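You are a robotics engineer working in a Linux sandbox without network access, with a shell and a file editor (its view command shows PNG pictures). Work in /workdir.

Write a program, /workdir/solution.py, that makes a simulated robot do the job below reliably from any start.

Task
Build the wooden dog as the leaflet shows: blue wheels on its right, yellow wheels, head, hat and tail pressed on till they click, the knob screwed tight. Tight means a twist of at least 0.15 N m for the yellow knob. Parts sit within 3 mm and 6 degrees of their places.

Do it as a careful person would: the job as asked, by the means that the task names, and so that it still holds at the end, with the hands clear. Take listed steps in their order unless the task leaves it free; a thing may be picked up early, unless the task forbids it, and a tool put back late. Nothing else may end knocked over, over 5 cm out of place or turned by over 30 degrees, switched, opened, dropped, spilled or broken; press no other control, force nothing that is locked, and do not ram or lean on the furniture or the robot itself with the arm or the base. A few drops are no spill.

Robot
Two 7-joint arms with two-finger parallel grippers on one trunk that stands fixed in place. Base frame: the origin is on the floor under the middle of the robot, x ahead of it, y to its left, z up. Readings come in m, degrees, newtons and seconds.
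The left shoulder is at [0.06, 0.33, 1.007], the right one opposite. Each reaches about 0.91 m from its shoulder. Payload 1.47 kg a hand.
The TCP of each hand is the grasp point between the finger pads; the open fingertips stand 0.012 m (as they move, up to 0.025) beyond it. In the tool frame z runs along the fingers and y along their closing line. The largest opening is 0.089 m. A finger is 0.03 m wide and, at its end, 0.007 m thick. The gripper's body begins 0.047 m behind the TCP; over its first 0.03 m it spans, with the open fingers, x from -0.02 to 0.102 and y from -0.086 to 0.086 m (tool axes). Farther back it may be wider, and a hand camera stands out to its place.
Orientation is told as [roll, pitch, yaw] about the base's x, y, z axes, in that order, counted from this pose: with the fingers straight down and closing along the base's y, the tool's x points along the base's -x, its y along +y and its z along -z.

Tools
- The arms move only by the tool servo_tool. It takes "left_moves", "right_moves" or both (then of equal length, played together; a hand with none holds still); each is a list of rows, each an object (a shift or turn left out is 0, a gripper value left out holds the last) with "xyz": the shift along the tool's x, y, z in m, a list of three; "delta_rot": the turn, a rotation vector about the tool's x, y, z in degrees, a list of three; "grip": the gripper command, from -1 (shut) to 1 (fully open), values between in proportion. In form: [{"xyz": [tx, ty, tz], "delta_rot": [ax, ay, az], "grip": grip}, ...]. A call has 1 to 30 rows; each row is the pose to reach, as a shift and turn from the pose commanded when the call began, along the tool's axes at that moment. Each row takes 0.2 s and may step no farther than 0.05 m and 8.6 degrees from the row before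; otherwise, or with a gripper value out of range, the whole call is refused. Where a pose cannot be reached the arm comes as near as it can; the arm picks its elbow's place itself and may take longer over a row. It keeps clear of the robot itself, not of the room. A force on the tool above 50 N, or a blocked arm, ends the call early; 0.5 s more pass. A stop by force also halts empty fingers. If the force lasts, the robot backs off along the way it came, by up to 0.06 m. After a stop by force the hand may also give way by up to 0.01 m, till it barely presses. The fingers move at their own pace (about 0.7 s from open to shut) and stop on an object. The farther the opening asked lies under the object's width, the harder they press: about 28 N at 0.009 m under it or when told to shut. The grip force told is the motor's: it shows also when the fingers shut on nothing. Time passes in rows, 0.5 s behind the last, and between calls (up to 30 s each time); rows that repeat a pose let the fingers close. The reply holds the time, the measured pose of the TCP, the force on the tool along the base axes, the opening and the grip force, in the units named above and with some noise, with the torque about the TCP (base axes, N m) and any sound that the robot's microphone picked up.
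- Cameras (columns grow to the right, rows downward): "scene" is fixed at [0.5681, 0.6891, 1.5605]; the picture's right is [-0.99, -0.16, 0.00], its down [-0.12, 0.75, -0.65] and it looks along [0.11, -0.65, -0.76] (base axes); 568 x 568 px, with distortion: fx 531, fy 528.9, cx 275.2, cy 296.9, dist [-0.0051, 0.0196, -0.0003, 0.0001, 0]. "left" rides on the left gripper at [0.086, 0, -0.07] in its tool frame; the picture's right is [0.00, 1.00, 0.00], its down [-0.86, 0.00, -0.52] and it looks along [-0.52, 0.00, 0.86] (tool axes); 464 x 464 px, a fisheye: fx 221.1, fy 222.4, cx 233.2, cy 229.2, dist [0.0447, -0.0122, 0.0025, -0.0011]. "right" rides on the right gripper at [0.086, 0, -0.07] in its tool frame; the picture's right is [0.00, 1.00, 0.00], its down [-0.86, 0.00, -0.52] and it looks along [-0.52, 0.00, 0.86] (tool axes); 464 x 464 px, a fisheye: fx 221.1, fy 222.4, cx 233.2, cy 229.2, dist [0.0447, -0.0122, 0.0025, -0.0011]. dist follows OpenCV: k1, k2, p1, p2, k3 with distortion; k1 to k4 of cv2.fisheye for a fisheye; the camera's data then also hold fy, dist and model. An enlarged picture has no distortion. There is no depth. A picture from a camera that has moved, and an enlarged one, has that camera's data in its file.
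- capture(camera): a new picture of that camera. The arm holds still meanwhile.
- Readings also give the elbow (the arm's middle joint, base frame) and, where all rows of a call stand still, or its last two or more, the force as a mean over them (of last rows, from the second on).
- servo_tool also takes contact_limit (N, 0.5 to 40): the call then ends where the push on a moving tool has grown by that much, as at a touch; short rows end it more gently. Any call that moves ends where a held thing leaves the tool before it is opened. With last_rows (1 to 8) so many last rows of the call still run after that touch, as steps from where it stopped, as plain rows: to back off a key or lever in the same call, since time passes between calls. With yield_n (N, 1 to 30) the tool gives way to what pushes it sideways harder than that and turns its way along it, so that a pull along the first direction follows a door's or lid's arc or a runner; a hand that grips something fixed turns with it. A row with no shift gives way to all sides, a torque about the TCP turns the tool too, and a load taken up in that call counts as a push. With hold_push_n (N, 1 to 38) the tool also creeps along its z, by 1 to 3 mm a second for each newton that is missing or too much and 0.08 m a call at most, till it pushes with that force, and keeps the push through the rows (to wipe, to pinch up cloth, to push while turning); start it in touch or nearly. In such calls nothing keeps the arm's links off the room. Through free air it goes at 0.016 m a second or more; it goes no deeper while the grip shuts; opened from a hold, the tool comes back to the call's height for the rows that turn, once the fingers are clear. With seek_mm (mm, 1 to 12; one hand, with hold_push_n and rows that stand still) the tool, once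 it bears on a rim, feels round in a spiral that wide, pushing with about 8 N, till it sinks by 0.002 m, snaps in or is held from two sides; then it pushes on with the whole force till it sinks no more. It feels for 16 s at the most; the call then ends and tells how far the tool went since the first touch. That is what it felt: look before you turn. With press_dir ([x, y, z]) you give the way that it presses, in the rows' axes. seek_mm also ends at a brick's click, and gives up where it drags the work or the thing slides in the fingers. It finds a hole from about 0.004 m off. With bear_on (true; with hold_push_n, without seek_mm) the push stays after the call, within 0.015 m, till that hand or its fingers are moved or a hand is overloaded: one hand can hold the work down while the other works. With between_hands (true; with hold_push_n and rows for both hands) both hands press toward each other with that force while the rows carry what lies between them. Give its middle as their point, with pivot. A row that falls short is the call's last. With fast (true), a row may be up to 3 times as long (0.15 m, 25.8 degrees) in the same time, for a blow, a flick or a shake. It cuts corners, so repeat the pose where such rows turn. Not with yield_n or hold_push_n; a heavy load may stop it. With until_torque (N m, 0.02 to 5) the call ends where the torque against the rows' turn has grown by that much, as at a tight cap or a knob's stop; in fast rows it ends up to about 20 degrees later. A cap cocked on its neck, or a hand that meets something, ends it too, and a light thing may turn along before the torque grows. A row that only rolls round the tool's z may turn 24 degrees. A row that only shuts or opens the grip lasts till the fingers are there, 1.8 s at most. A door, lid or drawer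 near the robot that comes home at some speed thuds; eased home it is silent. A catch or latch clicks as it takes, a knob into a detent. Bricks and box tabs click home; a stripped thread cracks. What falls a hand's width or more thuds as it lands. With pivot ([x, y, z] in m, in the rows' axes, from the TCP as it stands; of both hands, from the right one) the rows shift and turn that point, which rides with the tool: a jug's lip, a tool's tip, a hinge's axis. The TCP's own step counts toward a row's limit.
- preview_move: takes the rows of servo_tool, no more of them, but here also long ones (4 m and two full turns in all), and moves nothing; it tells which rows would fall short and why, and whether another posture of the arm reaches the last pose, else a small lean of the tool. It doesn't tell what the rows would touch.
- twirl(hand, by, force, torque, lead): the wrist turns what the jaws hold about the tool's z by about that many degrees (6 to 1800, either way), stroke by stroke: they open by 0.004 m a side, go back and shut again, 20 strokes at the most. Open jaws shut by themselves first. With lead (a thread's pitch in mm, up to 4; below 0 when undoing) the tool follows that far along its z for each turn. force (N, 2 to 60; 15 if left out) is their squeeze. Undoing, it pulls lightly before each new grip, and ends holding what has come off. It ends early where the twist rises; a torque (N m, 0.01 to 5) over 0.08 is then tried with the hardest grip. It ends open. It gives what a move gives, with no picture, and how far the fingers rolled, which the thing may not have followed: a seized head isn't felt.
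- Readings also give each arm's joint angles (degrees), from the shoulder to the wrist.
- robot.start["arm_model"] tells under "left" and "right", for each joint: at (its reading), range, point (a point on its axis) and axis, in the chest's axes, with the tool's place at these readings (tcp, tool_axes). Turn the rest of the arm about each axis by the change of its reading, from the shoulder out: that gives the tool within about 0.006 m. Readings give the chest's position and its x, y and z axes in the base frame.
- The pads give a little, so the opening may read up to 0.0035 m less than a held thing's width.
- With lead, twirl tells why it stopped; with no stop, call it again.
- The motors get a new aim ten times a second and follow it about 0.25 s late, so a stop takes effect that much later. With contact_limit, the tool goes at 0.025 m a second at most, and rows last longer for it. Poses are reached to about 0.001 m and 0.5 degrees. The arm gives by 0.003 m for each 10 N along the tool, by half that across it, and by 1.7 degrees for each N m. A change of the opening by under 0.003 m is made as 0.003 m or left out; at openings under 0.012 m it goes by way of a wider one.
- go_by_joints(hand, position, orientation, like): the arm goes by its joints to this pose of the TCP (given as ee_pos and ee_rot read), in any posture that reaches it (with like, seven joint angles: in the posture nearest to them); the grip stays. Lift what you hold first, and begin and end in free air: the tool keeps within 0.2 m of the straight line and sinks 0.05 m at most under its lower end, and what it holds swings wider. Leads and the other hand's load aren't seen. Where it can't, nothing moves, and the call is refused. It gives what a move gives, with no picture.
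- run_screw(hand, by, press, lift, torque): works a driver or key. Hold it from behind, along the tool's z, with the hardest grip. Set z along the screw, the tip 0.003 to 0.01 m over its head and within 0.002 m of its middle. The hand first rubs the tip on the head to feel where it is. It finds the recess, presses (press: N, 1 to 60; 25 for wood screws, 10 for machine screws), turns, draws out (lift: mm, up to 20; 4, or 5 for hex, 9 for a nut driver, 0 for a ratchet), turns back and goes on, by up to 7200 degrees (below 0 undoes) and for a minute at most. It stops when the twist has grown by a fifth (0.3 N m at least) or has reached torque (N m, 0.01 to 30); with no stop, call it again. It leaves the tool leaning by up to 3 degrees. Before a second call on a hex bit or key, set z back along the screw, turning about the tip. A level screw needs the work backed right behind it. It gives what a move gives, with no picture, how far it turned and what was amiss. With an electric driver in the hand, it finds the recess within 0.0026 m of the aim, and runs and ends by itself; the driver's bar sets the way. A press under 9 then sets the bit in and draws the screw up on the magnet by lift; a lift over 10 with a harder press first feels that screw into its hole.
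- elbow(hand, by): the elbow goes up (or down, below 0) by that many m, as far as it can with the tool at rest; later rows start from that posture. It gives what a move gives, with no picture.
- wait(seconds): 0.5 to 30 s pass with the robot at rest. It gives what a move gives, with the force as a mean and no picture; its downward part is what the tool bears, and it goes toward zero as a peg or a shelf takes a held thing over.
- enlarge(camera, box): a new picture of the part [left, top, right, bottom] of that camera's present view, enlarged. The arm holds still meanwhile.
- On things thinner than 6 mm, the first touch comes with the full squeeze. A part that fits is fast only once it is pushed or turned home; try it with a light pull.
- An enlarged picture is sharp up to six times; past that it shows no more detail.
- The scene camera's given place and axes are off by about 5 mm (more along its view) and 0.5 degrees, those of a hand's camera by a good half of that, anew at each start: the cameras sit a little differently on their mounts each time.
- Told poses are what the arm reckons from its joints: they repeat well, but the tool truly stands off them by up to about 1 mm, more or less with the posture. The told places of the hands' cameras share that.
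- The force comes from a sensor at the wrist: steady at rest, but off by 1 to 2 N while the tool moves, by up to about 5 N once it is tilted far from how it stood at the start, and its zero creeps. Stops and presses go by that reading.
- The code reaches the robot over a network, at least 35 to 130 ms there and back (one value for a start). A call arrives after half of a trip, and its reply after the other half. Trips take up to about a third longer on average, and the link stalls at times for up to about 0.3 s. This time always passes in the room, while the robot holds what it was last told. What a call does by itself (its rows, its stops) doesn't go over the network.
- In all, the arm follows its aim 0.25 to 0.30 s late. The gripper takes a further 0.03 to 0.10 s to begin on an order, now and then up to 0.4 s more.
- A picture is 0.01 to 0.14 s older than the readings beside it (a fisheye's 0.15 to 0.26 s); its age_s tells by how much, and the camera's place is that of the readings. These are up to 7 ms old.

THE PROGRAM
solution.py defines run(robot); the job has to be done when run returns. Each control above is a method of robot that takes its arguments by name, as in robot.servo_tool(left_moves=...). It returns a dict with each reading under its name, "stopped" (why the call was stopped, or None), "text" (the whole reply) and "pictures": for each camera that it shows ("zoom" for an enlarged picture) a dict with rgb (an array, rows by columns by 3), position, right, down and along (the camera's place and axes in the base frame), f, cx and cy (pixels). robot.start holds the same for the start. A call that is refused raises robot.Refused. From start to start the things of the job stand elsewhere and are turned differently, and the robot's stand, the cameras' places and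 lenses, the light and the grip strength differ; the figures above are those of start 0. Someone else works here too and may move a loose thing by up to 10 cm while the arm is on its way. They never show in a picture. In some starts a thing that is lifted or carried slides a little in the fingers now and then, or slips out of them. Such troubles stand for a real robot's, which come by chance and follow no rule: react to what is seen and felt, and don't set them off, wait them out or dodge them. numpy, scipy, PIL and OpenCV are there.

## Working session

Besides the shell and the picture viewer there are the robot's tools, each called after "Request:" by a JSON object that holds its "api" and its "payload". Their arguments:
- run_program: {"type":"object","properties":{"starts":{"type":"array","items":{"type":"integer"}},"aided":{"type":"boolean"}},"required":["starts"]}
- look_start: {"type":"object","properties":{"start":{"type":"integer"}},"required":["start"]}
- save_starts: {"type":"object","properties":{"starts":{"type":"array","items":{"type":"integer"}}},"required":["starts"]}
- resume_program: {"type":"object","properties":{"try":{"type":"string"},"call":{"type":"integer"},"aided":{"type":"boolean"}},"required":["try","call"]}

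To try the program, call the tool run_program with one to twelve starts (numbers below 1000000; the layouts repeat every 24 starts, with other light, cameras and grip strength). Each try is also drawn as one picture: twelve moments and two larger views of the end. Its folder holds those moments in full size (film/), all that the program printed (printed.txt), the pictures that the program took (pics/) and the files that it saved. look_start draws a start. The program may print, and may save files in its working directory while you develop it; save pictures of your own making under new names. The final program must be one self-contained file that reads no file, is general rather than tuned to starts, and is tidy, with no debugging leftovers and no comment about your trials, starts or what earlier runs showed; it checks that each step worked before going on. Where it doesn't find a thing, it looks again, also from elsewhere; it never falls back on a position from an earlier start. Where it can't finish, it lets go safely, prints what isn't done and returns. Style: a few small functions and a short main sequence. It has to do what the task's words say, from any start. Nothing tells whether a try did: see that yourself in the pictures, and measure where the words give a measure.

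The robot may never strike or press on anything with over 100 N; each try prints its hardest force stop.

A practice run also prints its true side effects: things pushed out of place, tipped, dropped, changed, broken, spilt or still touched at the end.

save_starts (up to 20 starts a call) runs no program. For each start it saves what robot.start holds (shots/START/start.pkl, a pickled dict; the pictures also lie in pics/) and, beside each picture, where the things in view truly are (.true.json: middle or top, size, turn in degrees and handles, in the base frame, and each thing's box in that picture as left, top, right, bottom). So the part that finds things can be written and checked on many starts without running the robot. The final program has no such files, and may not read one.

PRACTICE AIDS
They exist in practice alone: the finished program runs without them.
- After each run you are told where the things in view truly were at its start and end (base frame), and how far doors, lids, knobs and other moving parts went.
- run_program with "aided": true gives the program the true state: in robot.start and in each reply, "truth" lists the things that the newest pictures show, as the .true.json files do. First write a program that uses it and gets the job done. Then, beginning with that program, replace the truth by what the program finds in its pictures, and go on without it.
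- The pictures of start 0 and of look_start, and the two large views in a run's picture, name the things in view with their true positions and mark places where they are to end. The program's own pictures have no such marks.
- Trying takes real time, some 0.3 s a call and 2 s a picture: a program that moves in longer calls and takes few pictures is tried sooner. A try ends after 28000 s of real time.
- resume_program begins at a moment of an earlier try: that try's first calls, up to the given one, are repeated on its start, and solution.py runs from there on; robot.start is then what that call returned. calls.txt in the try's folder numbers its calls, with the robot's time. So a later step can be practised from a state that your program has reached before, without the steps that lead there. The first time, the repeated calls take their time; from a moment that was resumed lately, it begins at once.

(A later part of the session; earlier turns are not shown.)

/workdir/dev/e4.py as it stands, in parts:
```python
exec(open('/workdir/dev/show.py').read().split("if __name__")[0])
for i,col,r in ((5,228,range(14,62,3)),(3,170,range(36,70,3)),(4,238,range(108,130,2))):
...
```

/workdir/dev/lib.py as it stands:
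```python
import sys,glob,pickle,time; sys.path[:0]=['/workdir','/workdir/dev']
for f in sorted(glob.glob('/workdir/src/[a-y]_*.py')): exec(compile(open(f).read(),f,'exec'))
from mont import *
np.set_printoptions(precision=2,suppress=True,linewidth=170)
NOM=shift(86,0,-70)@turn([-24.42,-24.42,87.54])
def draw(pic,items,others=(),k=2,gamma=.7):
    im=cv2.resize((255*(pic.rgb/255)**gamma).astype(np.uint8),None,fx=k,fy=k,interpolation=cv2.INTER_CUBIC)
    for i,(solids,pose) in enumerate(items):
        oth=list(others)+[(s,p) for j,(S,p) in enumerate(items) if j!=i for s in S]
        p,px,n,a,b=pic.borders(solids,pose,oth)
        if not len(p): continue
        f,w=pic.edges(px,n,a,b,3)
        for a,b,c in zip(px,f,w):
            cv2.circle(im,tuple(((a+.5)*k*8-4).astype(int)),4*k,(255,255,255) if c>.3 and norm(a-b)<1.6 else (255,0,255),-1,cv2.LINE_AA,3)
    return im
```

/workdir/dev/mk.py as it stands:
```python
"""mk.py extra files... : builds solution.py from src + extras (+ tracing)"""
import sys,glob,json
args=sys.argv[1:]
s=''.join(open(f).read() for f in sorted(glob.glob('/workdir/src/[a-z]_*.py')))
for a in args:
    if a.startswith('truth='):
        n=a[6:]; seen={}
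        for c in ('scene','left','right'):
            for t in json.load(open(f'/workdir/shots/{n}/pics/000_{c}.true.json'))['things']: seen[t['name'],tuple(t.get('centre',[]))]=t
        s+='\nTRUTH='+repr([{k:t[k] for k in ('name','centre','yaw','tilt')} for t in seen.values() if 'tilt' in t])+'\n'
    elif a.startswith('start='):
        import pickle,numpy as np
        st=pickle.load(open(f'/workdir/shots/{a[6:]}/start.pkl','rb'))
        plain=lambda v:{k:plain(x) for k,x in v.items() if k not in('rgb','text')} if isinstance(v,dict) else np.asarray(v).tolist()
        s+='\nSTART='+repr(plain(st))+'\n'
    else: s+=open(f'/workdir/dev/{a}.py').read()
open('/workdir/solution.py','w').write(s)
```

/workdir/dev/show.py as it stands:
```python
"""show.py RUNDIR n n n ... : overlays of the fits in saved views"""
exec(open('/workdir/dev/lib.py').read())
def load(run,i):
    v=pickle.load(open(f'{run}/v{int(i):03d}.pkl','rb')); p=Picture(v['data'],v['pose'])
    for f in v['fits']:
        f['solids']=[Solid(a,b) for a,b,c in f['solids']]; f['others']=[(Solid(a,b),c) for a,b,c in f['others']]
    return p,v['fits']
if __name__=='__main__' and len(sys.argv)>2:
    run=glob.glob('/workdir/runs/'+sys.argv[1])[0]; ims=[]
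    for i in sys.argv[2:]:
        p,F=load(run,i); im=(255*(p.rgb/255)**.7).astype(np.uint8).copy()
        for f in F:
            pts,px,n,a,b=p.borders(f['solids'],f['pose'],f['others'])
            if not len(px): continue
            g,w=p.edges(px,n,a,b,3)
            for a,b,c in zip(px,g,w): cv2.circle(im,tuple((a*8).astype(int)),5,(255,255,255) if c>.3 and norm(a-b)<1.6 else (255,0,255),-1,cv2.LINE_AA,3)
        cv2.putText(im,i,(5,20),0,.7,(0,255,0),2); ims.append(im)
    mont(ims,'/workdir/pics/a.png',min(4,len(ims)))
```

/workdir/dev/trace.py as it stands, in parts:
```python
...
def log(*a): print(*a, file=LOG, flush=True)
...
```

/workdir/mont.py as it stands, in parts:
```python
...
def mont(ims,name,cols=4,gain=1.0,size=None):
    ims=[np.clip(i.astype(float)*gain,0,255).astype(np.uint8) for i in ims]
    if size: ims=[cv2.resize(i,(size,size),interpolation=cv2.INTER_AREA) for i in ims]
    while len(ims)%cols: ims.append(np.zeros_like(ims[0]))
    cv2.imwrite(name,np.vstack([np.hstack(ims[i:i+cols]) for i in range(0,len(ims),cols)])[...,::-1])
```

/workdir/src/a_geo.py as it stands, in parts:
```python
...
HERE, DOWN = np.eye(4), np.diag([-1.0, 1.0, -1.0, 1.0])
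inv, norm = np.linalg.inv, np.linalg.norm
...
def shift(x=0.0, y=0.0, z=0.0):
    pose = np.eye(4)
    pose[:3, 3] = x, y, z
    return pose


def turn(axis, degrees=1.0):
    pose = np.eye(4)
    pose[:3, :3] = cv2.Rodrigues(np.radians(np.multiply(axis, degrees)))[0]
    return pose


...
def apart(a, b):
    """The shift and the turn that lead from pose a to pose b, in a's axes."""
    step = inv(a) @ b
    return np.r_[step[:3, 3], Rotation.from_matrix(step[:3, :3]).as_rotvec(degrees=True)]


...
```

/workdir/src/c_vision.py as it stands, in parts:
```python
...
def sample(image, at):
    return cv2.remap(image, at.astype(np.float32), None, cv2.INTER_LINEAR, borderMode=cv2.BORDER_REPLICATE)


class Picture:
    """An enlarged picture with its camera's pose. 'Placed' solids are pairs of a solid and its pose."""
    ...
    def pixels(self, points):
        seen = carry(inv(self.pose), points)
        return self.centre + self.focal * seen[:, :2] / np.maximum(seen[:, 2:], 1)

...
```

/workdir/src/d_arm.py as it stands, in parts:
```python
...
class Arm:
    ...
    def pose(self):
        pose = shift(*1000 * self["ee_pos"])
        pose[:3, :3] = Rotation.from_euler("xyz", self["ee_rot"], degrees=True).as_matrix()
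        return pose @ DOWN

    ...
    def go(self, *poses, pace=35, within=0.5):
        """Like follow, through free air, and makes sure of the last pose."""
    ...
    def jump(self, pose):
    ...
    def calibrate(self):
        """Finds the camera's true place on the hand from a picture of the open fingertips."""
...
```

View /workdir/pics/a.png

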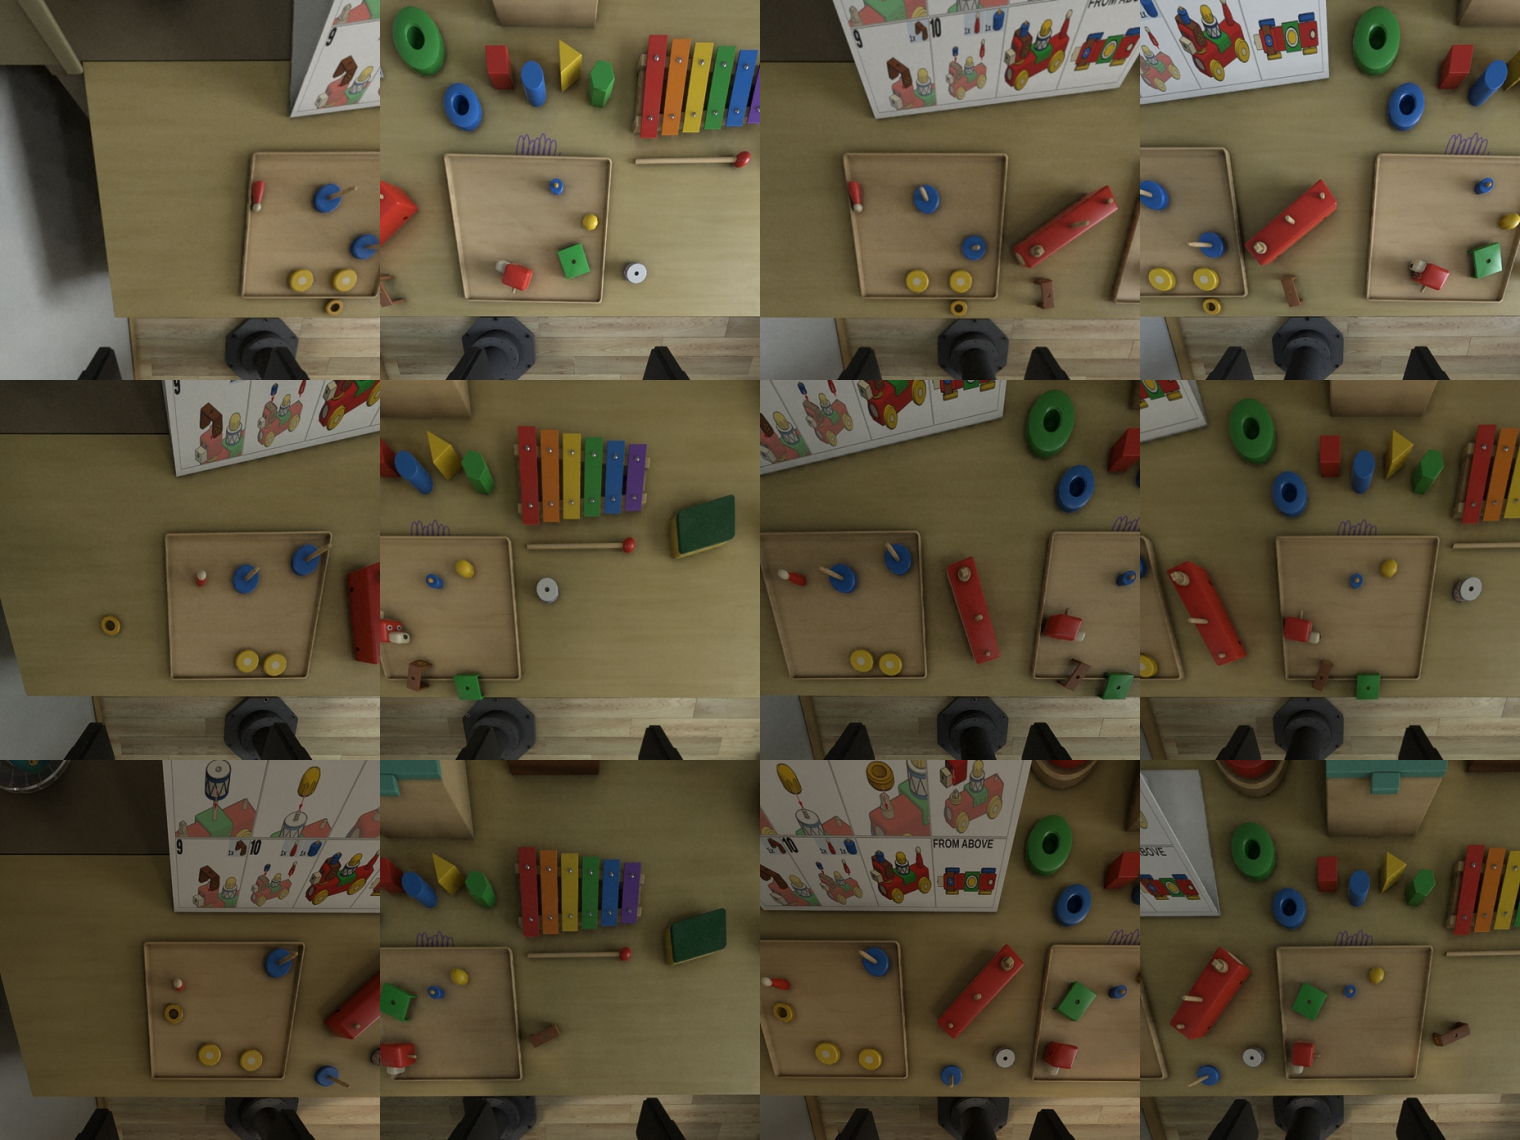

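```bash
cd /workdir && cat > dev/t6.py <<'E'

def run(robot):
    arms = Arm(robot, 'left'), Arm(robot, 'right')
    for arm in arms:
        arm.jump(shift(660, 300 * arm.sign, 900) @ turn(Z, 180) @ turn(Y, 45) @ DOWN); log('cal', arm.calibrate(), apart(shift(86,0,-70)@turn([-24.42,-24.42,87.54]), arm.mount))
        arm.jump(shift(510, 430 * arm.sign, 1000) @ turn(Z, 180) @ turn(Y, 14) @ DOWN)
    for arm in arms:
        for y in (140, 430):
            arm.go(shift(510, y * arm.sign, 1000) @ turn(Z, 180) @ turn(Y, 14) @ DOWN, within=3)
            arm.reading = robot.wait(seconds=.5)
            Picture(robot.enlarge(camera=arm.side, box=[100, 30, 366, 296])['pictures']['zoom'], arm.pose @ arm.mount)
E
python dev/mk.py t6 trace
```

```text
(no output)
```

Request:
{"api": "run_program", "payload": {"starts": [0,2,3,4,5,7,8,9,10,11,12,14]}}

```text
start 0: the program ran to its end; ended at 30 s after 20 calls; force stops 0; side effects: none; picture: runs/015_start0/film.png
truly, at the start (base frame, m): wooden dog body middle [0.699, -0.006, 0.751], turned -6.0 degrees; blue wheel with axle middle [0.673, 0.153, 0.747], turned 115.0 degrees; blue wheel with axle middle [0.716, 0.307, 0.747], turned 121.0 degrees; gold dog collar middle [0.641, 0.399, 0.715], turned 51.0 degrees; pair of dog ears middle [0.685, -0.219, 0.727], turned 54.0 degrees; green saddle middle [0.567, -0.111, 0.718], turned 179.0 degrees; little drum middle [0.615, -0.467, 0.718], turned -91.0 degrees; yellow wheel middle [0.545, 0.204, 0.717], turned 44.0 degrees; yellow wheel middle [0.588, 0.312, 0.717], turned 16.0 degrees; wooden dog head middle [0.588, -0.248, 0.733], turned 17.0 degrees; yellow knob middle [0.69, -0.373, 0.721], turned 164.0 degrees; wooden dog tail middle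 [0.707, 0.404, 0.719], turned -6.0 degrees; little blue hat middle [0.726, -0.329, 0.723], turned 92.0 degrees; tray of dog parts middle [0.644, -0.279, 0.712], turned -89.0 degrees
truly, at the end (base frame, m): wooden dog body middle [0.699, -0.006, 0.751], turned -6.0 degrees; blue wheel with axle middle [0.673, 0.153, 0.747], turned 115.0 degrees; blue wheel with axle middle [0.716, 0.307, 0.747], turned 121.0 degrees; gold dog collar middle [0.641, 0.399, 0.715], turned 51.0 degrees; pair of dog ears middle [0.685, -0.219, 0.727], turned 54.0 degrees; green saddle middle [0.567, -0.111, 0.718], turned 179.0 degrees; little drum middle [0.615, -0.467, 0.718], turned -91.0 degrees; yellow wheel middle [0.545, 0.204, 0.717], turned 44.0 degrees; yellow wheel middle [0.588, 0.312, 0.717], turned 16.0 degrees; wooden dog head middle [0.588, -0.248, 0.733], turned 17.0 degrees; yellow knob middle [0.69, -0.373, 0.721], turned 164.0 degrees; wooden dog tail middle [0.707, 0.404, 0.719], turned -6.0 degrees; little blue hat middle [0.726, -0.329, 0.723], turned 92.0 degrees; tray of dog parts middle [0.644, -0.279, 0.712], turned -89.0 degrees; tray of wheels middle [0.645, 0.276, 0.712], turned -96.0 degrees; glockenspiel mallet middle [0.762, -0.57, 0.713], turned -90.0 degrees
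truly, parts that move: top grey drawer slides from 0 (shut) to 296 (open) mm: 0 at the start, 0 to 0 on the way, 0 at the end

start 2: the program ran to its end; ended at 31 s after 20 calls; force stops 0; side effects: none; picture: runs/015_start2/film.png
truly, at the start (base frame, m): wooden dog body middle [0.663, 0.139, 0.751], turned 1.0 degrees; blue wheel with axle middle [0.707, 0.296, 0.747], turned 101.0 degrees; blue wheel with axle middle [0.631, 0.508, 0.747], turned -102.0 degrees; gold dog collar middle [0.505, 0.198, 0.71], turned -154.0 degrees; pair of dog ears middle [0.638, -0.076, 0.727], turned 89.0 degrees; green saddle middle [0.568, -0.231, 0.72], turned 85.0 degrees; little drum middle [0.553, -0.313, 0.723], turned -22.0 degrees; yellow wheel middle [0.575, 0.302, 0.717], turned -90.0 degrees; yellow wheel middle [0.545, 0.373, 0.717], turned -163.0 degrees; wooden dog head middle [0.696, -0.004, 0.728], turned 173.0 degrees; yellow knob middle [0.72, -0.286, 0.721], turned -56.0 degrees; wooden dog tail middle [0.676, 0.447, 0.719], turned 41.0 degrees; little blue hat middle [0.693, -0.164, 0.723], turned 93.0 degrees; tray of dog parts middle [0.64, -0.19, 0.712], turned -90.0 degrees
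truly, at the end (base frame, m): wooden dog body middle [0.663, 0.139, 0.751], turned 1.0 degrees; blue wheel with axle middle [0.707, 0.296, 0.747], turned 101.0 degrees; blue wheel with axle middle [0.631, 0.508, 0.747], turned -102.0 degrees; gold dog collar middle [0.505, 0.198, 0.71], turned -154.0 degrees; pair of dog ears middle [0.638, -0.076, 0.727], turned 89.0 degrees; green saddle middle [0.568, -0.231, 0.72], turned 85.0 degrees; little drum middle [0.553, -0.313, 0.723], turned -22.0 degrees; yellow wheel middle [0.575, 0.302, 0.717], turned -90.0 degrees; yellow wheel middle [0.545, 0.373, 0.717], turned -163.0 degrees; wooden dog head middle [0.696, -0.004, 0.728], turned 173.0 degrees; yellow knob middle [0.72, -0.286, 0.721], turned -56.0 degrees; wooden dog tail middle [0.676, 0.447, 0.719], turned 41.0 degrees; little blue hat middle [0.693, -0.164, 0.723], turned 93.0 degrees; tray of wheels middle [0.635, 0.393, 0.712], turned -90.0 degrees; glockenspiel mallet middle [0.762, -0.47, 0.713], turned -90.0 degrees; tray of dog parts middle [0.64, -0.19, 0.712], turned -90.0 degrees
truly, parts that move: left birch drawer slides from 0 (shut) to 304 (open) mm: 0 at the start, 0 to 0 on the way, 0 at the end

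start 3: the program ran to its end; ended at 30 s after 20 calls; force stops 0; side effects: none; picture: runs/015_start3/film.png
truly, at the start (base frame, m): wooden dog body middle [0.668, -0.007, 0.751], turned -140.0 degrees; blue wheel with axle middle [0.631, 0.128, 0.747], turned -54.0 degrees; blue wheel with axle middle [0.481, 0.456, 0.742], turned -164.0 degrees; gold dog collar middle [0.463, 0.02, 0.71], turned -140.0 degrees; pair of dog ears middle [0.523, -0.106, 0.723], turned -96.0 degrees; green saddle middle [0.442, -0.329, 0.718], turned -96.0 degrees; little drum middle [0.59, -0.434, 0.723], turned -114.0 degrees; yellow wheel middle [0.535, 0.15, 0.717], turned -90.0 degrees; yellow wheel middle [0.513, 0.258, 0.717], turned -102.0 degrees; wooden dog head middle [0.527, -0.256, 0.738], turned -70.0 degrees; yellow knob middle [0.65, -0.415, 0.721], turned -90.0 degrees; wooden dog tail middle [0.655, 0.325, 0.734], turned -90.0 degrees; little blue hat middle [0.648, -0.325, 0.723], turned 127.0 degrees; tray of dog parts middle [0.59, -0.34, 0.712], turned -90.0 degrees
truly, at the end (base frame, m): wooden dog body middle [0.668, -0.007, 0.751], turned -140.0 degrees; blue wheel with axle middle [0.631, 0.128, 0.747], turned -54.0 degrees; blue wheel with axle middle [0.481, 0.456, 0.742], turned -164.0 degrees; gold dog collar middle [0.463, 0.02, 0.71], turned -140.0 degrees; pair of dog ears middle [0.523, -0.106, 0.723], turned -96.0 degrees; green saddle middle [0.442, -0.329, 0.718], turned -96.0 degrees; little drum middle [0.59, -0.434, 0.723], turned -114.0 degrees; yellow wheel middle [0.535, 0.15, 0.717], turned -90.0 degrees; yellow wheel middle [0.513, 0.258, 0.717], turned -102.0 degrees; wooden dog head middle [0.527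, -0.256, 0.738], turned -70.0 degrees; yellow knob middle [0.65, -0.415, 0.721], turned -90.0 degrees; wooden dog tail middle [0.655, 0.325, 0.734], turned -90.0 degrees; little blue hat middle [0.648, -0.325, 0.723], turned 127.0 degrees; tray of dog parts middle [0.59, -0.34, 0.712], turned -90.0 degrees; tray of wheels middle [0.595, 0.24, 0.712], turned -90.0 degrees; green hexagon block middle [0.808, -0.449, 0.724], turned -39.0 degrees
truly, parts that move: top grey drawer slides from 0 (shut) to 296 (open) mm: 0 at the start, 0 to 0 on the way, 0 at the end

start 4: the program ran to its end; ended at 29 s after 20 calls; force stops 0; side effects: none; picture: runs/015_start4/film.png
truly, at the start (base frame, m): wooden dog body middle [0.715, 0.091, 0.751], turned -19.0 degrees; blue wheel with axle middle [0.732, 0.271, 0.747], turned 23.0 degrees; blue wheel with axle middle [0.766, 0.384, 0.747], turned -91.0 degrees; gold dog collar middle [0.718, 0.498, 0.715], turned 66.0 degrees; pair of dog ears middle [0.707, -0.139, 0.727], turned 107.0 degrees; green saddle middle [0.598, -0.207, 0.72], turned -153.0 degrees; little drum middle [0.662, -0.314, 0.723], turned -49.0 degrees; yellow wheel middle [0.624, 0.313, 0.717], turned -141.0 degrees; yellow wheel middle [0.612, 0.485, 0.717], turned -11.0 degrees; wooden dog head middle [0.588, -0.107, 0.733], turned -108.0 degrees; yellow knob middle [0.771, -0.309, 0.721], turned 134.0 degrees; wooden dog tail middle [0.625, 0.569, 0.714], turned 53.0 degrees; little blue hat middle [0.776, -0.149, 0.723], turned 75.0 degrees; tray of wheels middle [0.706, 0.386, 0.712], turned -91.0 degrees; tray of dog parts middle [0.69, -0.19, 0.712], turned -90.0 degrees
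truly, at the end (base frame, m): wooden dog body middle [0.715, 0.091, 0.751], turned -19.0 degrees; blue wheel with axle middle [0.732, 0.271, 0.747], turned 23.0 degrees; blue wheel with axle middle [0.766, 0.384, 0.747], turned -91.0 degrees; gold dog collar middle [0.718, 0.498, 0.715], turned 66.0 degrees; pair of dog ears middle [0.707, -0.139, 0.727], turned 107.0 degrees; green saddle middle [0.598, -0.207, 0.72], turned -153.0 degrees; little drum middle [0.662, -0.314, 0.723], turned -49.0 degrees; yellow wheel middle [0.624, 0.313, 0.717], turned -141.0 degrees; yellow wheel middle [0.612, 0.485, 0.717], turned -11.0 degrees; wooden dog head middle [0.588, -0.107, 0.733], turned -108.0 degrees; yellow knob middle [0.771, -0.309, 0.721], turned 134.0 degrees; wooden dog tail middle [0.625, 0.569, 0.714], turned 53.0 degrees; little blue hat middle [0.776, -0.149, 0.723], turned 75.0 degrees; tray of wheels middle [0.706, 0.386, 0.712], turned -91.0 degrees; tray of dog parts middle [0.69, -0.19, 0.712], turned -90.0 degrees; glockenspiel mallet middle [0.812, -0.47, 0.713], turned -90.0 degrees
truly, parts that move: left birch drawer slides from 0 (shut) to 304 (open) mm: 0 at the start, 0 to 0 on the way, 0 at the end; middle birch drawer slides from 0 (shut) to 304 (open) mm: 0 at the start, 0 to 0 on the way, 0 at the end

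start 5: the program ran to its end; ended at 30 s after 20 calls; force stops 0; side effects: none; picture: runs/015_start5/film.png
truly, at the start (base frame, m): wooden dog body middle [0.765, 0.097, 0.751], turned -32.0 degrees; blue wheel with axle middle [0.606, 0.072, 0.742], turned -10.0 degrees; blue wheel with axle middle [0.698, 0.281, 0.747], turned 37.0 degrees; gold dog collar middle [0.537, 0.45, 0.71], turned -48.0 degrees; pair of dog ears middle [0.577, -0.073, 0.725], turned 1.0 degrees; green saddle middle [0.721, -0.384, 0.718], turned 150.0 degrees; little drum middle [0.636, -0.275, 0.723], turned 139.0 degrees; yellow wheel middle [0.588, 0.234, 0.717], turned 144.0 degrees; yellow wheel middle [0.599, 0.366, 0.717], turned -10.0 degrees; wooden dog head middle [0.656, -0.158, 0.733], turned -57.0 degrees; yellow knob middle [0.768, -0.311, 0.721], turned 95.0 degrees; wooden dog tail middle [0.742, 0.461, 0.719], turned -108.0 degrees; little blue hat middle [0.773, -0.266, 0.723], turned 89.0 degrees
truly, at the end (base frame, m): wooden dog body middle [0.765, 0.097, 0.751], turned -32.0 degrees; blue wheel with axle middle [0.606, 0.072, 0.742], turned -10.0 degrees; blue wheel with axle middle [0.698, 0.281, 0.747], turned 37.0 degrees; gold dog collar middle [0.537, 0.45, 0.71], turned -48.0 degrees; pair of dog ears middle [0.577, -0.073, 0.725], turned 1.0 degrees; green saddle middle [0.721, -0.384, 0.718], turned 150.0 degrees; little drum middle [0.636, -0.275, 0.723], turned 139.0 degrees; yellow wheel middle [0.588, 0.234, 0.717], turned 144.0 degrees; yellow wheel middle [0.599, 0.366, 0.717], turned -10.0 degrees; wooden dog head middle [0.656, -0.158, 0.733], turned -57.0 degrees; yellow knob middle [0.768, -0.311, 0.721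], turned 95.0 degrees; wooden dog tail middle [0.742, 0.461, 0.719], turned -108.0 degrees; little blue hat middle [0.773, -0.266, 0.723], turned 89.0 degrees; tray of wheels middle [0.695, 0.34, 0.712], turned -90.0 degrees; tray of dog parts middle [0.69, -0.24, 0.712], turned -90.0 degrees; glockenspiel mallet middle [0.812, -0.52, 0.713], turned -90.0 degrees
truly, parts that move: left birch drawer slides from 0 (shut) to 304 (open) mm: 0 at the start, 0 to 0 on the way, 0 at the end

start 7: the program ran to its end; ended at 30 s after 20 calls; force stops 0; side effects: none; picture: runs/015_start7/film.png
truly, at the start (base frame, m): wooden dog body middle [0.758, 0.014, 0.751], turned 142.0 degrees; blue wheel with axle middle [0.663, 0.135, 0.742], turned 96.0 degrees; blue wheel with axle middle [0.539, 0.282, 0.742], turned -122.0 degrees; gold dog collar middle [0.665, 0.442, 0.715], turned -107.0 degrees; pair of dog ears middle [0.727, -0.128, 0.727], turned 40.0 degrees; green saddle middle [0.609, 0.005, 0.715], turned -26.0 degrees; little drum middle [0.667, -0.337, 0.723], turned -42.0 degrees; yellow wheel middle [0.639, 0.272, 0.717], turned -92.0 degrees; yellow wheel middle [0.619, 0.375, 0.717], turned 15.0 degrees; wooden dog head middle [0.644, -0.184, 0.733], turned -78.0 degrees; yellow knob middle [0.663, -0.44, 0.716], turned -170.0 degrees; wooden dog tail middle [0.735, 0.475, 0.719], turned 159.0 degrees; little blue hat middle [0.75, -0.24, 0.723], turned -90.0 degrees; tray of dog parts middle [0.69, -0.24, 0.712], turned -90.0 degrees
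truly, at the end (base frame, m): wooden dog body middle [0.758, 0.014, 0.751], turned 142.0 degrees; blue wheel with axle middle [0.663, 0.135, 0.742], turned 96.0 degrees; blue wheel with axle middle [0.539, 0.282, 0.742], turned -122.0 degrees; gold dog collar middle [0.665, 0.442, 0.715], turned -107.0 degrees; pair of dog ears middle [0.727, -0.128, 0.727], turned 40.0 degrees; green saddle middle [0.609, 0.005, 0.715], turned -26.0 degrees; little drum middle [0.667, -0.337, 0.723], turned -42.0 degrees; yellow wheel middle [0.639, 0.272, 0.717], turned -92.0 degrees; yellow wheel middle [0.619, 0.375, 0.717], turned 15.0 degrees; wooden dog head middle [0.644, -0.184, 0.733], turned -78.0 degrees; yellow knob middle [0.663, -0.44, 0.716], turned -170.0 degrees; wooden dog tail middle [0.735, 0.475, 0.719], turned 159.0 degrees; little blue hat middle [0.75, -0.24, 0.723], turned -90.0 degrees; tray of wheels middle [0.703, 0.36, 0.712], turned -92.0 degrees; tray of dog parts middle [0.69, -0.24, 0.712], turned -90.0 degrees; glockenspiel mallet middle [0.812, -0.52, 0.713], turned -90.0 degrees
truly, parts that move: left birch drawer slides from 0 (shut) to 304 (open) mm: 0 at the start, 0 to 0 on the way, 0 at the end

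start 8: the program ran to its end; ended at 31 s after 20 calls; force stops 0; side effects: none; picture: runs/015_start8/film.png
truly, at the start (base frame, m): wooden dog body middle [0.65, -0.016, 0.751], turned -57.0 degrees; blue wheel with axle middle [0.743, 0.112, 0.742], turned 103.0 degrees; blue wheel with axle middle [0.702, 0.202, 0.747], turned 1.0 degrees; gold dog collar middle [0.608, 0.361, 0.715], turned 20.0 degrees; pair of dog ears middle [0.659, -0.193, 0.727], turned 150.0 degrees; green saddle middle [0.57, -0.296, 0.72], turned 123.0 degrees; little drum middle [0.711, -0.323, 0.723], turned 25.0 degrees; yellow wheel middle [0.555, 0.219, 0.717], turned 59.0 degrees; yellow wheel middle [0.585, 0.29, 0.717], turned -90.0 degrees; wooden dog head middle [0.559, -0.173, 0.733], turned -136.0 degrees; yellow knob middle [0.671, -0.394, 0.721], turned 142.0 degrees; wooden dog tail middle [0.697, 0.483, 0.714], turned 142.0 degrees; little blue hat middle [0.7, -0.272, 0.723], turned -90.0 degrees; tray of dog parts middle [0.64, -0.271, 0.712], turned -90.0 degrees; tray of wheels middle [0.645, 0.29, 0.712], turned -90.0 degrees; left birch drawer middle [0.631, 0.044, 0.591], slid to 0.0 (shut 0.0, open 0.304)
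truly, at the end (base frame, m): wooden dog body middle [0.65, -0.016, 0.751], turned -57.0 degrees; blue wheel with axle middle [0.743, 0.112, 0.742], turned 103.0 degrees; blue wheel with axle middle [0.702, 0.202, 0.747], turned 1.0 degrees; gold dog collar middle [0.608, 0.361, 0.715], turned 20.0 degrees; pair of dog ears middle [0.659, -0.193, 0.727], turned 150.0 degrees; green saddle middle [0.57, -0.296, 0.72], turned 123.0 degrees; little drum middle [0.711, -0.323, 0.723], turned 25.0 degrees; yellow wheel middle [0.555, 0.219, 0.717], turned 59.0 degrees; yellow wheel middle [0.585, 0.29, 0.717], turned -90.0 degrees; wooden dog head middle [0.559, -0.173, 0.733], turned -136.0 degrees; yellow knob middle [0.671, -0.394, 0.721], turned 142.0 degrees; wooden dog tail middle [0.697, 0.483, 0.714], turned 142.0 degrees; little blue hat middle [0.7, -0.272, 0.723], turned -90.0 degrees; tray of wheels middle [0.645, 0.29, 0.712], turned -90.0 degrees; tray of dog parts middle [0.64, -0.271, 0.712], turned -90.0 degrees; glockenspiel mallet middle [0.762, -0.57, 0.713], turned -90.0 degrees
truly, parts that move: left birch drawer slides from 0 (shut) to 304 (open) mm: 0 at the start, 0 to 0 on the way, 0 at the end

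start 9: the program ran to its end; ended at 30 s after 20 calls; force stops 0; side effects: none; picture: runs/015_start9/film.png
truly, at the start (base frame, m): wooden dog body middle [0.723, -0.127, 0.751], turned -79.0 degrees; blue wheel with axle middle [0.745, 0.014, 0.742], turned 131.0 degrees; blue wheel with axle middle [0.582, -0.064, 0.742], turned 23.0 degrees; gold dog collar middle [0.756, 0.392, 0.71], turned 146.0 degrees; pair of dog ears middle [0.767, -0.558, 0.725], turned 176.0 degrees; green saddle middle [0.609, -0.154, 0.715], turned 136.0 degrees; little drum middle [0.633, -0.608, 0.718], turned 85.0 degrees; yellow wheel middle [0.669, 0.113, 0.717], turned -82.0 degrees; yellow wheel middle [0.633, 0.223, 0.717], turned 41.0 degrees; wooden dog head middle [0.614, -0.307, 0.733], turned 148.0 degrees; yellow knob middle [0.661, -0.474, 0.721], turned -41.0 degrees; wooden dog tail middle [0.753, 0.276, 0.719], turned 15.0 degrees; little blue hat middle [0.772, -0.37, 0.723], turned 56.0 degrees; tray of wheels middle [0.715, 0.211, 0.712], turned -82.0 degrees
truly, at the end (base frame, m): wooden dog body middle [0.723, -0.127, 0.751], turned -79.0 degrees; blue wheel with axle middle [0.745, 0.014, 0.742], turned 131.0 degrees; blue wheel with axle middle [0.582, -0.064, 0.742], turned 23.0 degrees; gold dog collar middle [0.756, 0.392, 0.71], turned 146.0 degrees; pair of dog ears middle [0.767, -0.558, 0.725], turned 176.0 degrees; green saddle middle [0.609, -0.154, 0.715], turned 136.0 degrees; little drum middle [0.633, -0.608, 0.718], turned 85.0 degrees; yellow wheel middle [0.669, 0.113, 0.717], turned -82.0 degrees; yellow wheel middle [0.633, 0.223, 0.717], turned 41.0 degrees; wooden dog head middle [0.614, -0.307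, 0.733], turned 148.0 degrees; yellow knob middle [0.661, -0.474, 0.721], turned -41.0 degrees; wooden dog tail middle [0.753, 0.276, 0.719], turned 15.0 degrees; little blue hat middle [0.772, -0.37, 0.723], turned 56.0 degrees; tray of dog parts middle [0.69, -0.39, 0.712], turned -90.0 degrees; tray of wheels middle [0.715, 0.211, 0.712], turned -82.0 degrees; middle birch drawer middle [0.681, -0.478, 0.591], slid to 0.0 (shut 0.0, open 0.304)
truly, parts that move: top grey drawer slides from 0 (shut) to 296 (open) mm: 0 at the start, 0 to 0 on the way, 0 at the end; middle birch drawer slides from 0 (shut) to 304 (open) mm: 0 at the start, 0 to 0 on the way, 0 at the end

start 10: the program ran to its end; ended at 31 s after 20 calls; force stops 0; side effects: none; picture: runs/015_start10/film.png
truly, at the start (base frame, m): wooden dog body middle [0.634, 0.069, 0.751], turned -72.0 degrees; blue wheel with axle middle [0.739, 0.23, 0.747], turned 59.0 degrees; blue wheel with axle middle [0.717, 0.334, 0.747], turned -94.0 degrees; gold dog collar middle [0.476, 0.289, 0.71], turned -153.0 degrees; pair of dog ears middle [0.702, -0.078, 0.725], turned 4.0 degrees; green saddle middle [0.612, -0.485, 0.715], turned 75.0 degrees; little drum middle [0.623, -0.345, 0.723], turned -53.0 degrees; yellow wheel middle [0.556, 0.27, 0.717], turned 32.0 degrees; yellow wheel middle [0.57, 0.36, 0.717], turned 111.0 degrees; wooden dog head middle [0.61, -0.162, 0.733], turned 29.0 degrees; yellow knob middle [0.697, -0.431, 0.716], turned -169.0 degrees; wooden dog tail middle [0.691, 0.464, 0.719], turned 15.0 degrees; little blue hat middle [0.706, -0.268, 0.723], turned 173.0 degrees; tray of dog parts middle [0.64, -0.24, 0.712], turned -90.0 degrees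; green hexagon block middle [0.858, -0.349, 0.724], turned -39.0 degrees; blue cylinder block middle [0.858, -0.243, 0.724], turned -73.0 degrees
truly, at the end (base frame, m): wooden dog body middle [0.634, 0.069, 0.751], turned -72.0 degrees; blue wheel with axle middle [0.739, 0.23, 0.747], turned 59.0 degrees; blue wheel with axle middle [0.717, 0.334, 0.747], turned -94.0 degrees; gold dog collar middle [0.476, 0.289, 0.71], turned -153.0 degrees; pair of dog ears middle [0.702, -0.078, 0.725], turned 4.0 degrees; green saddle middle [0.612, -0.485, 0.715], turned 75.0 degrees; little drum middle [0.623, -0.345, 0.723], turned -53.0 degrees; yellow wheel middle [0.556, 0.27, 0.717], turned 32.0 degrees; yellow wheel middle [0.57, 0.36, 0.717], turned 111.0 degrees; wooden dog head middle [0.61, -0.162, 0.733], turned 29.0 degrees; yellow knob middle [0.697, -0.431, 0.716], turned -169.0 degrees; wooden dog tail middle [0.691, 0.464, 0.719], turned 15.0 degrees; little blue hat middle [0.706, -0.268, 0.723], turned 173.0 degrees; tray of wheels middle [0.657, 0.339, 0.712], turned -94.0 degrees; tray of dog parts middle [0.64, -0.24, 0.712], turned -90.0 degrees; glockenspiel mallet middle [0.762, -0.52, 0.713], turned -90.0 degrees

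start 11: the program ran to its end; ended at 31 s after 20 calls; force stops 0; side effects: none; picture: runs/015_start11/film.png
truly, at the start (base frame, m): wooden dog body middle [0.688, 0.022, 0.751], turned -6.0 degrees; blue wheel with axle middle [0.583, 0.161, 0.742], turned -54.0 degrees; blue wheel with axle middle [0.697, 0.359, 0.747], turned -61.0 degrees; gold dog collar middle [0.69, 0.276, 0.715], turned 51.0 degrees; pair of dog ears middle [0.529, -0.291, 0.727], turned -7.0 degrees; green saddle middle [0.53, 0.036, 0.715], turned -122.0 degrees; little drum middle [0.553, -0.431, 0.718], turned -96.0 degrees; yellow wheel middle [0.607, 0.26, 0.717], turned 32.0 degrees; yellow wheel middle [0.581, 0.337, 0.717], turned -90.0 degrees; wooden dog head middle [0.603, -0.137, 0.733], turned -145.0 degrees; yellow knob middle [0.662, -0.347, 0.721], turned 176.0 degrees; wooden dog tail middle [0.665, 0.434, 0.719], turned -42.0 degrees; little blue hat middle [0.721, -0.29, 0.723], turned -45.0 degrees; tray of dog parts middle [0.64, -0.24, 0.712], turned -90.0 degrees; tray of wheels middle [0.641, 0.337, 0.712], turned -90.0 degrees
truly, at the end (base frame, m): wooden dog body middle [0.688, 0.022, 0.751], turned -6.0 degrees; blue wheel with axle middle [0.583, 0.161, 0.742], turned -54.0 degrees; blue wheel with axle middle [0.697, 0.359, 0.747], turned -61.0 degrees; gold dog collar middle [0.69, 0.276, 0.715], turned 51.0 degrees; pair of dog ears middle [0.529, -0.291, 0.727], turned -7.0 degrees; green saddle middle [0.53, 0.036, 0.715], turned -122.0 degrees; little drum middle [0.553, -0.431, 0.718], turned -96.0 degrees; yellow wheel middle [0.607, 0.26, 0.717], turned 32.0 degrees; yellow wheel middle [0.581, 0.337, 0.717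], turned -90.0 degrees; wooden dog head middle [0.603, -0.137, 0.733], turned -145.0 degrees; yellow knob middle [0.662, -0.347, 0.721], turned 176.0 degrees; wooden dog tail middle [0.665, 0.434, 0.719], turned -42.0 degrees; little blue hat middle [0.721, -0.29, 0.723], turned -45.0 degrees; tray of wheels middle [0.641, 0.337, 0.712], turned -90.0 degrees; tray of dog parts middle [0.64, -0.24, 0.712], turned -90.0 degrees; glockenspiel mallet middle [0.762, -0.52, 0.713], turned -90.0 degrees
truly, parts that move: left birch drawer slides from 0 (shut) to 304 (open) mm: 0 at the start, 0 to 0 on the way, 0 at the end

start 12: the program ran to its end; ended at 30 s after 20 calls; force stops 0; side effects: none; picture: runs/015_start12/film.png
truly, at the start (base frame, m): wooden dog body middle [0.751, -0.069, 0.751], turned 3.0 degrees; blue wheel with axle middle [0.62, 0.012, 0.742], turned 104.0 degrees; blue wheel with axle middle [0.755, 0.24, 0.747], turned -90.0 degrees; gold dog collar middle [0.747, 0.427, 0.71], turned 19.0 degrees; pair of dog ears middle [0.694, -0.456, 0.725], turned -177.0 degrees; green saddle middle [0.582, -0.106, 0.715], turned 16.0 degrees; little drum middle [0.604, -0.427, 0.723], turned 1.0 degrees; yellow wheel middle [0.635, 0.15, 0.717], turned -90.0 degrees; yellow wheel middle [0.59, 0.232, 0.717], turned 142.0 degrees; wooden dog head middle [0.642, -0.212, 0.733], turned 179.0 degrees; yellow knob middle [0.757, -0.337, 0.721], turned 78.0 degrees; wooden dog tail middle [0.727, 0.353, 0.719], turned 1.0 degrees; little blue hat middle [0.744, -0.266, 0.723], turned -146.0 degrees; tray of wheels middle [0.695, 0.24, 0.712], turned -90.0 degrees
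truly, at the end (base frame, m): wooden dog body middle [0.751, -0.069, 0.751], turned 3.0 degrees; blue wheel with axle middle [0.62, 0.012, 0.742], turned 104.0 degrees; blue wheel with axle middle [0.755, 0.24, 0.747], turned -90.0 degrees; gold dog collar middle [0.747, 0.427, 0.71], turned 19.0 degrees; pair of dog ears middle [0.694, -0.456, 0.725], turned -177.0 degrees; green saddle middle [0.582, -0.106, 0.715], turned 16.0 degrees; little drum middle [0.604, -0.427, 0.723], turned 1.0 degrees; yellow wheel middle [0.635, 0.15, 0.717], turned -90.0 degrees; yellow wheel middle [0.59, 0.232, 0.717], turned 142.0 degrees; wooden dog head middle [0.642, -0.212, 0.733], turned 179.0 degrees; yellow knob middle [0.757, -0.337, 0.721], turned 78.0 degrees; wooden dog tail middle [0.727, 0.353, 0.719], turned 1.0 degrees; little blue hat middle [0.744, -0.266, 0.723], turned -146.0 degrees; tray of dog parts middle [0.695, -0.328, 0.712], turned -87.0 degrees; tray of wheels middle [0.695, 0.24, 0.712], turned -90.0 degrees; middle birch drawer middle [0.681, -0.428, 0.591], slid to 0.0 (shut 0.0, open 0.304)
truly, parts that move: top grey drawer slides from 0 (shut) to 296 (open) mm: 0 at the start, 0 to 0 on the way, 0 at the end; middle birch drawer slides from 0 (shut) to 304 (open) mm: 0 at the start, 0 to 0 on the way, 0 at the end

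start 14: the program ran to its end; ended at 31 s after 20 calls; force stops 0; side effects: none; picture: runs/015_start14/film.png
truly, at the start (base frame, m): wooden dog body middle [0.767, -0.074, 0.751], turned 59.0 degrees; blue wheel with axle middle [0.607, 0.066, 0.742], turned -70.0 degrees; blue wheel with axle middle [0.756, 0.282, 0.747], turned -89.0 degrees; gold dog collar middle [0.679, 0.349, 0.715], turned 136.0 degrees; pair of dog ears middle [0.741, -0.236, 0.727], turned -4.0 degrees; green saddle middle [0.631, -0.297, 0.72], turned -39.0 degrees; little drum middle [0.532, -0.282, 0.718], turned 117.0 degrees; yellow wheel middle [0.531, 0.137, 0.712], turned -2.0 degrees; yellow wheel middle [0.635, 0.24, 0.717], turned -90.0 degrees; wooden dog head middle [0.637, -0.059, 0.728], turned -2.0 degrees; yellow knob middle [0.725, -0.435, 0.721], turned 87.0 degrees; wooden dog tail middle [0.741, 0.362, 0.719], turned -38.0 degrees; little blue hat middle [0.77, -0.348, 0.723], turned -55.0 degrees; tray of dog parts middle [0.69, -0.34, 0.712], turned -90.0 degrees; tray of wheels middle [0.695, 0.24, 0.712], turned -90.0 degrees
truly, at the end (base frame, m): wooden dog body middle [0.767, -0.074, 0.751], turned 59.0 degrees; blue wheel with axle middle [0.607, 0.066, 0.742], turned -70.0 degrees; blue wheel with axle middle [0.756, 0.282, 0.747], turned -89.0 degrees; gold dog collar middle [0.679, 0.349, 0.715], turned 136.0 degrees; pair of dog ears middle [0.741, -0.236, 0.727], turned -4.0 degrees; green saddle middle [0.631, -0.297, 0.72], turned -39.0 degrees; little drum middle [0.532, -0.282, 0.718], turned 117.0 degrees; yellow wheel middle [0.531, 0.137, 0.712], turned -2.0 degrees; yellow wheel middle [0.635, 0.24, 0.717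], turned -90.0 degrees; wooden dog head middle [0.637, -0.059, 0.728], turned -2.0 degrees; yellow knob middle [0.725, -0.435, 0.721], turned 87.0 degrees; wooden dog tail middle [0.741, 0.362, 0.719], turned -38.0 degrees; little blue hat middle [0.77, -0.348, 0.723], turned -55.0 degrees; tray of dog parts middle [0.69, -0.34, 0.712], turned -90.0 degrees; tray of wheels middle [0.695, 0.24, 0.712], turned -90.0 degrees; middle birch drawer middle [0.681, -0.428, 0.591], slid to 0.0 (shut 0.0, open 0.304)
truly, parts that move: top grey drawer slides from 0 (shut) to 296 (open) mm: 0 at the start, 0 to 0 on the way, 0 at the end; middle birch drawer slides from 0 (shut) to 304 (open) mm: 0 at the start, 0 to 0 on the way, 0 at the end
```

```bash
cd /workdir && cat > dev/trays.py <<'E'
TRAYS={0:((645,276,-6),(644,-279,1)),2:((635,393,0),(640,-190,0)),3:((595,240,0),(590,-340,0)),4:((706,386,-1),(690,-190,0)),5:((695,340,0),(690,-240,0)),7:((703,360,-2),(690,-240,0)),8:((645,290,0),(640,-271,0)),9:((715,211,8),(690,-390,0)),10:((657,339,-4),(640,-240,0)),11:((641,337,0),(640,-240,0)),12:((695,240,0),(695,-328,3)),14:((695,240,0),(690,-340,0))}
E
grep -h "cal\|share" runs/015_start*/log.txt | awk '/share/{printf "%s ", $6} /cal/{printf "%s| ", $2}'; echo
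cat > dev/d12.py <<'E'
exec(open('/workdir/dev/show.py').read().split("if __name__")[0])
def ortho(p,z=712,k=2):
    ys,xs=np.meshgrid(np.arange(800,-800,-k),np.arange(900,400,-k))
    px=p.pixels(np.c_[xs.ravel(),ys.ravel(),np.full(xs.size,z)]).reshape(*xs.shape,2)
    ok=((px>0)&(px<463)).all(2)
    return sample(p.rgb,px),np.where(ok,1/(1+norm(np.dstack([xs,ys])-p.pose[:2,3],axis=2))**8,0)
ims=[]
for s in (0,2,3,4,5,7,8,9,10,11,12,14):
    O=[ortho(load(f'/workdir/runs/015_start{s}',i)[0]) for i in (2,3,4,5)]
    w=np.array([o[1] for o in O]); im=np.take_along_axis(np.array([o[0] for o in O]),w.argmax(0)[None,...,None],0)[0]*(w.max(0)>0)[...,None]
    im=(255*(im/255)**.7).astype(np.uint8).copy(); cv2.putText(im,str(s),(5,20),0,.7,(0,255,0),2); ims.append(im)
mont(ims,'/workdir/pics/a.png',2)
E
python dev/d12.py
```

```text
0.97 True| 0.84 True| 0.83 True| 0.89 True| 0.93 True| 0.70 False| 0.93 True| 0.88 True| 0.94 True| 0.88 True| 0.92 True| 0.96 True| 0.87 True| 0.81 True| 0.97 True| 0.90 True| 0.91 True| 0.90 True| 0.92 True| 0.88 True| 0.88 True| 0.89 True| 0.94 True| 0.78 True| 
```

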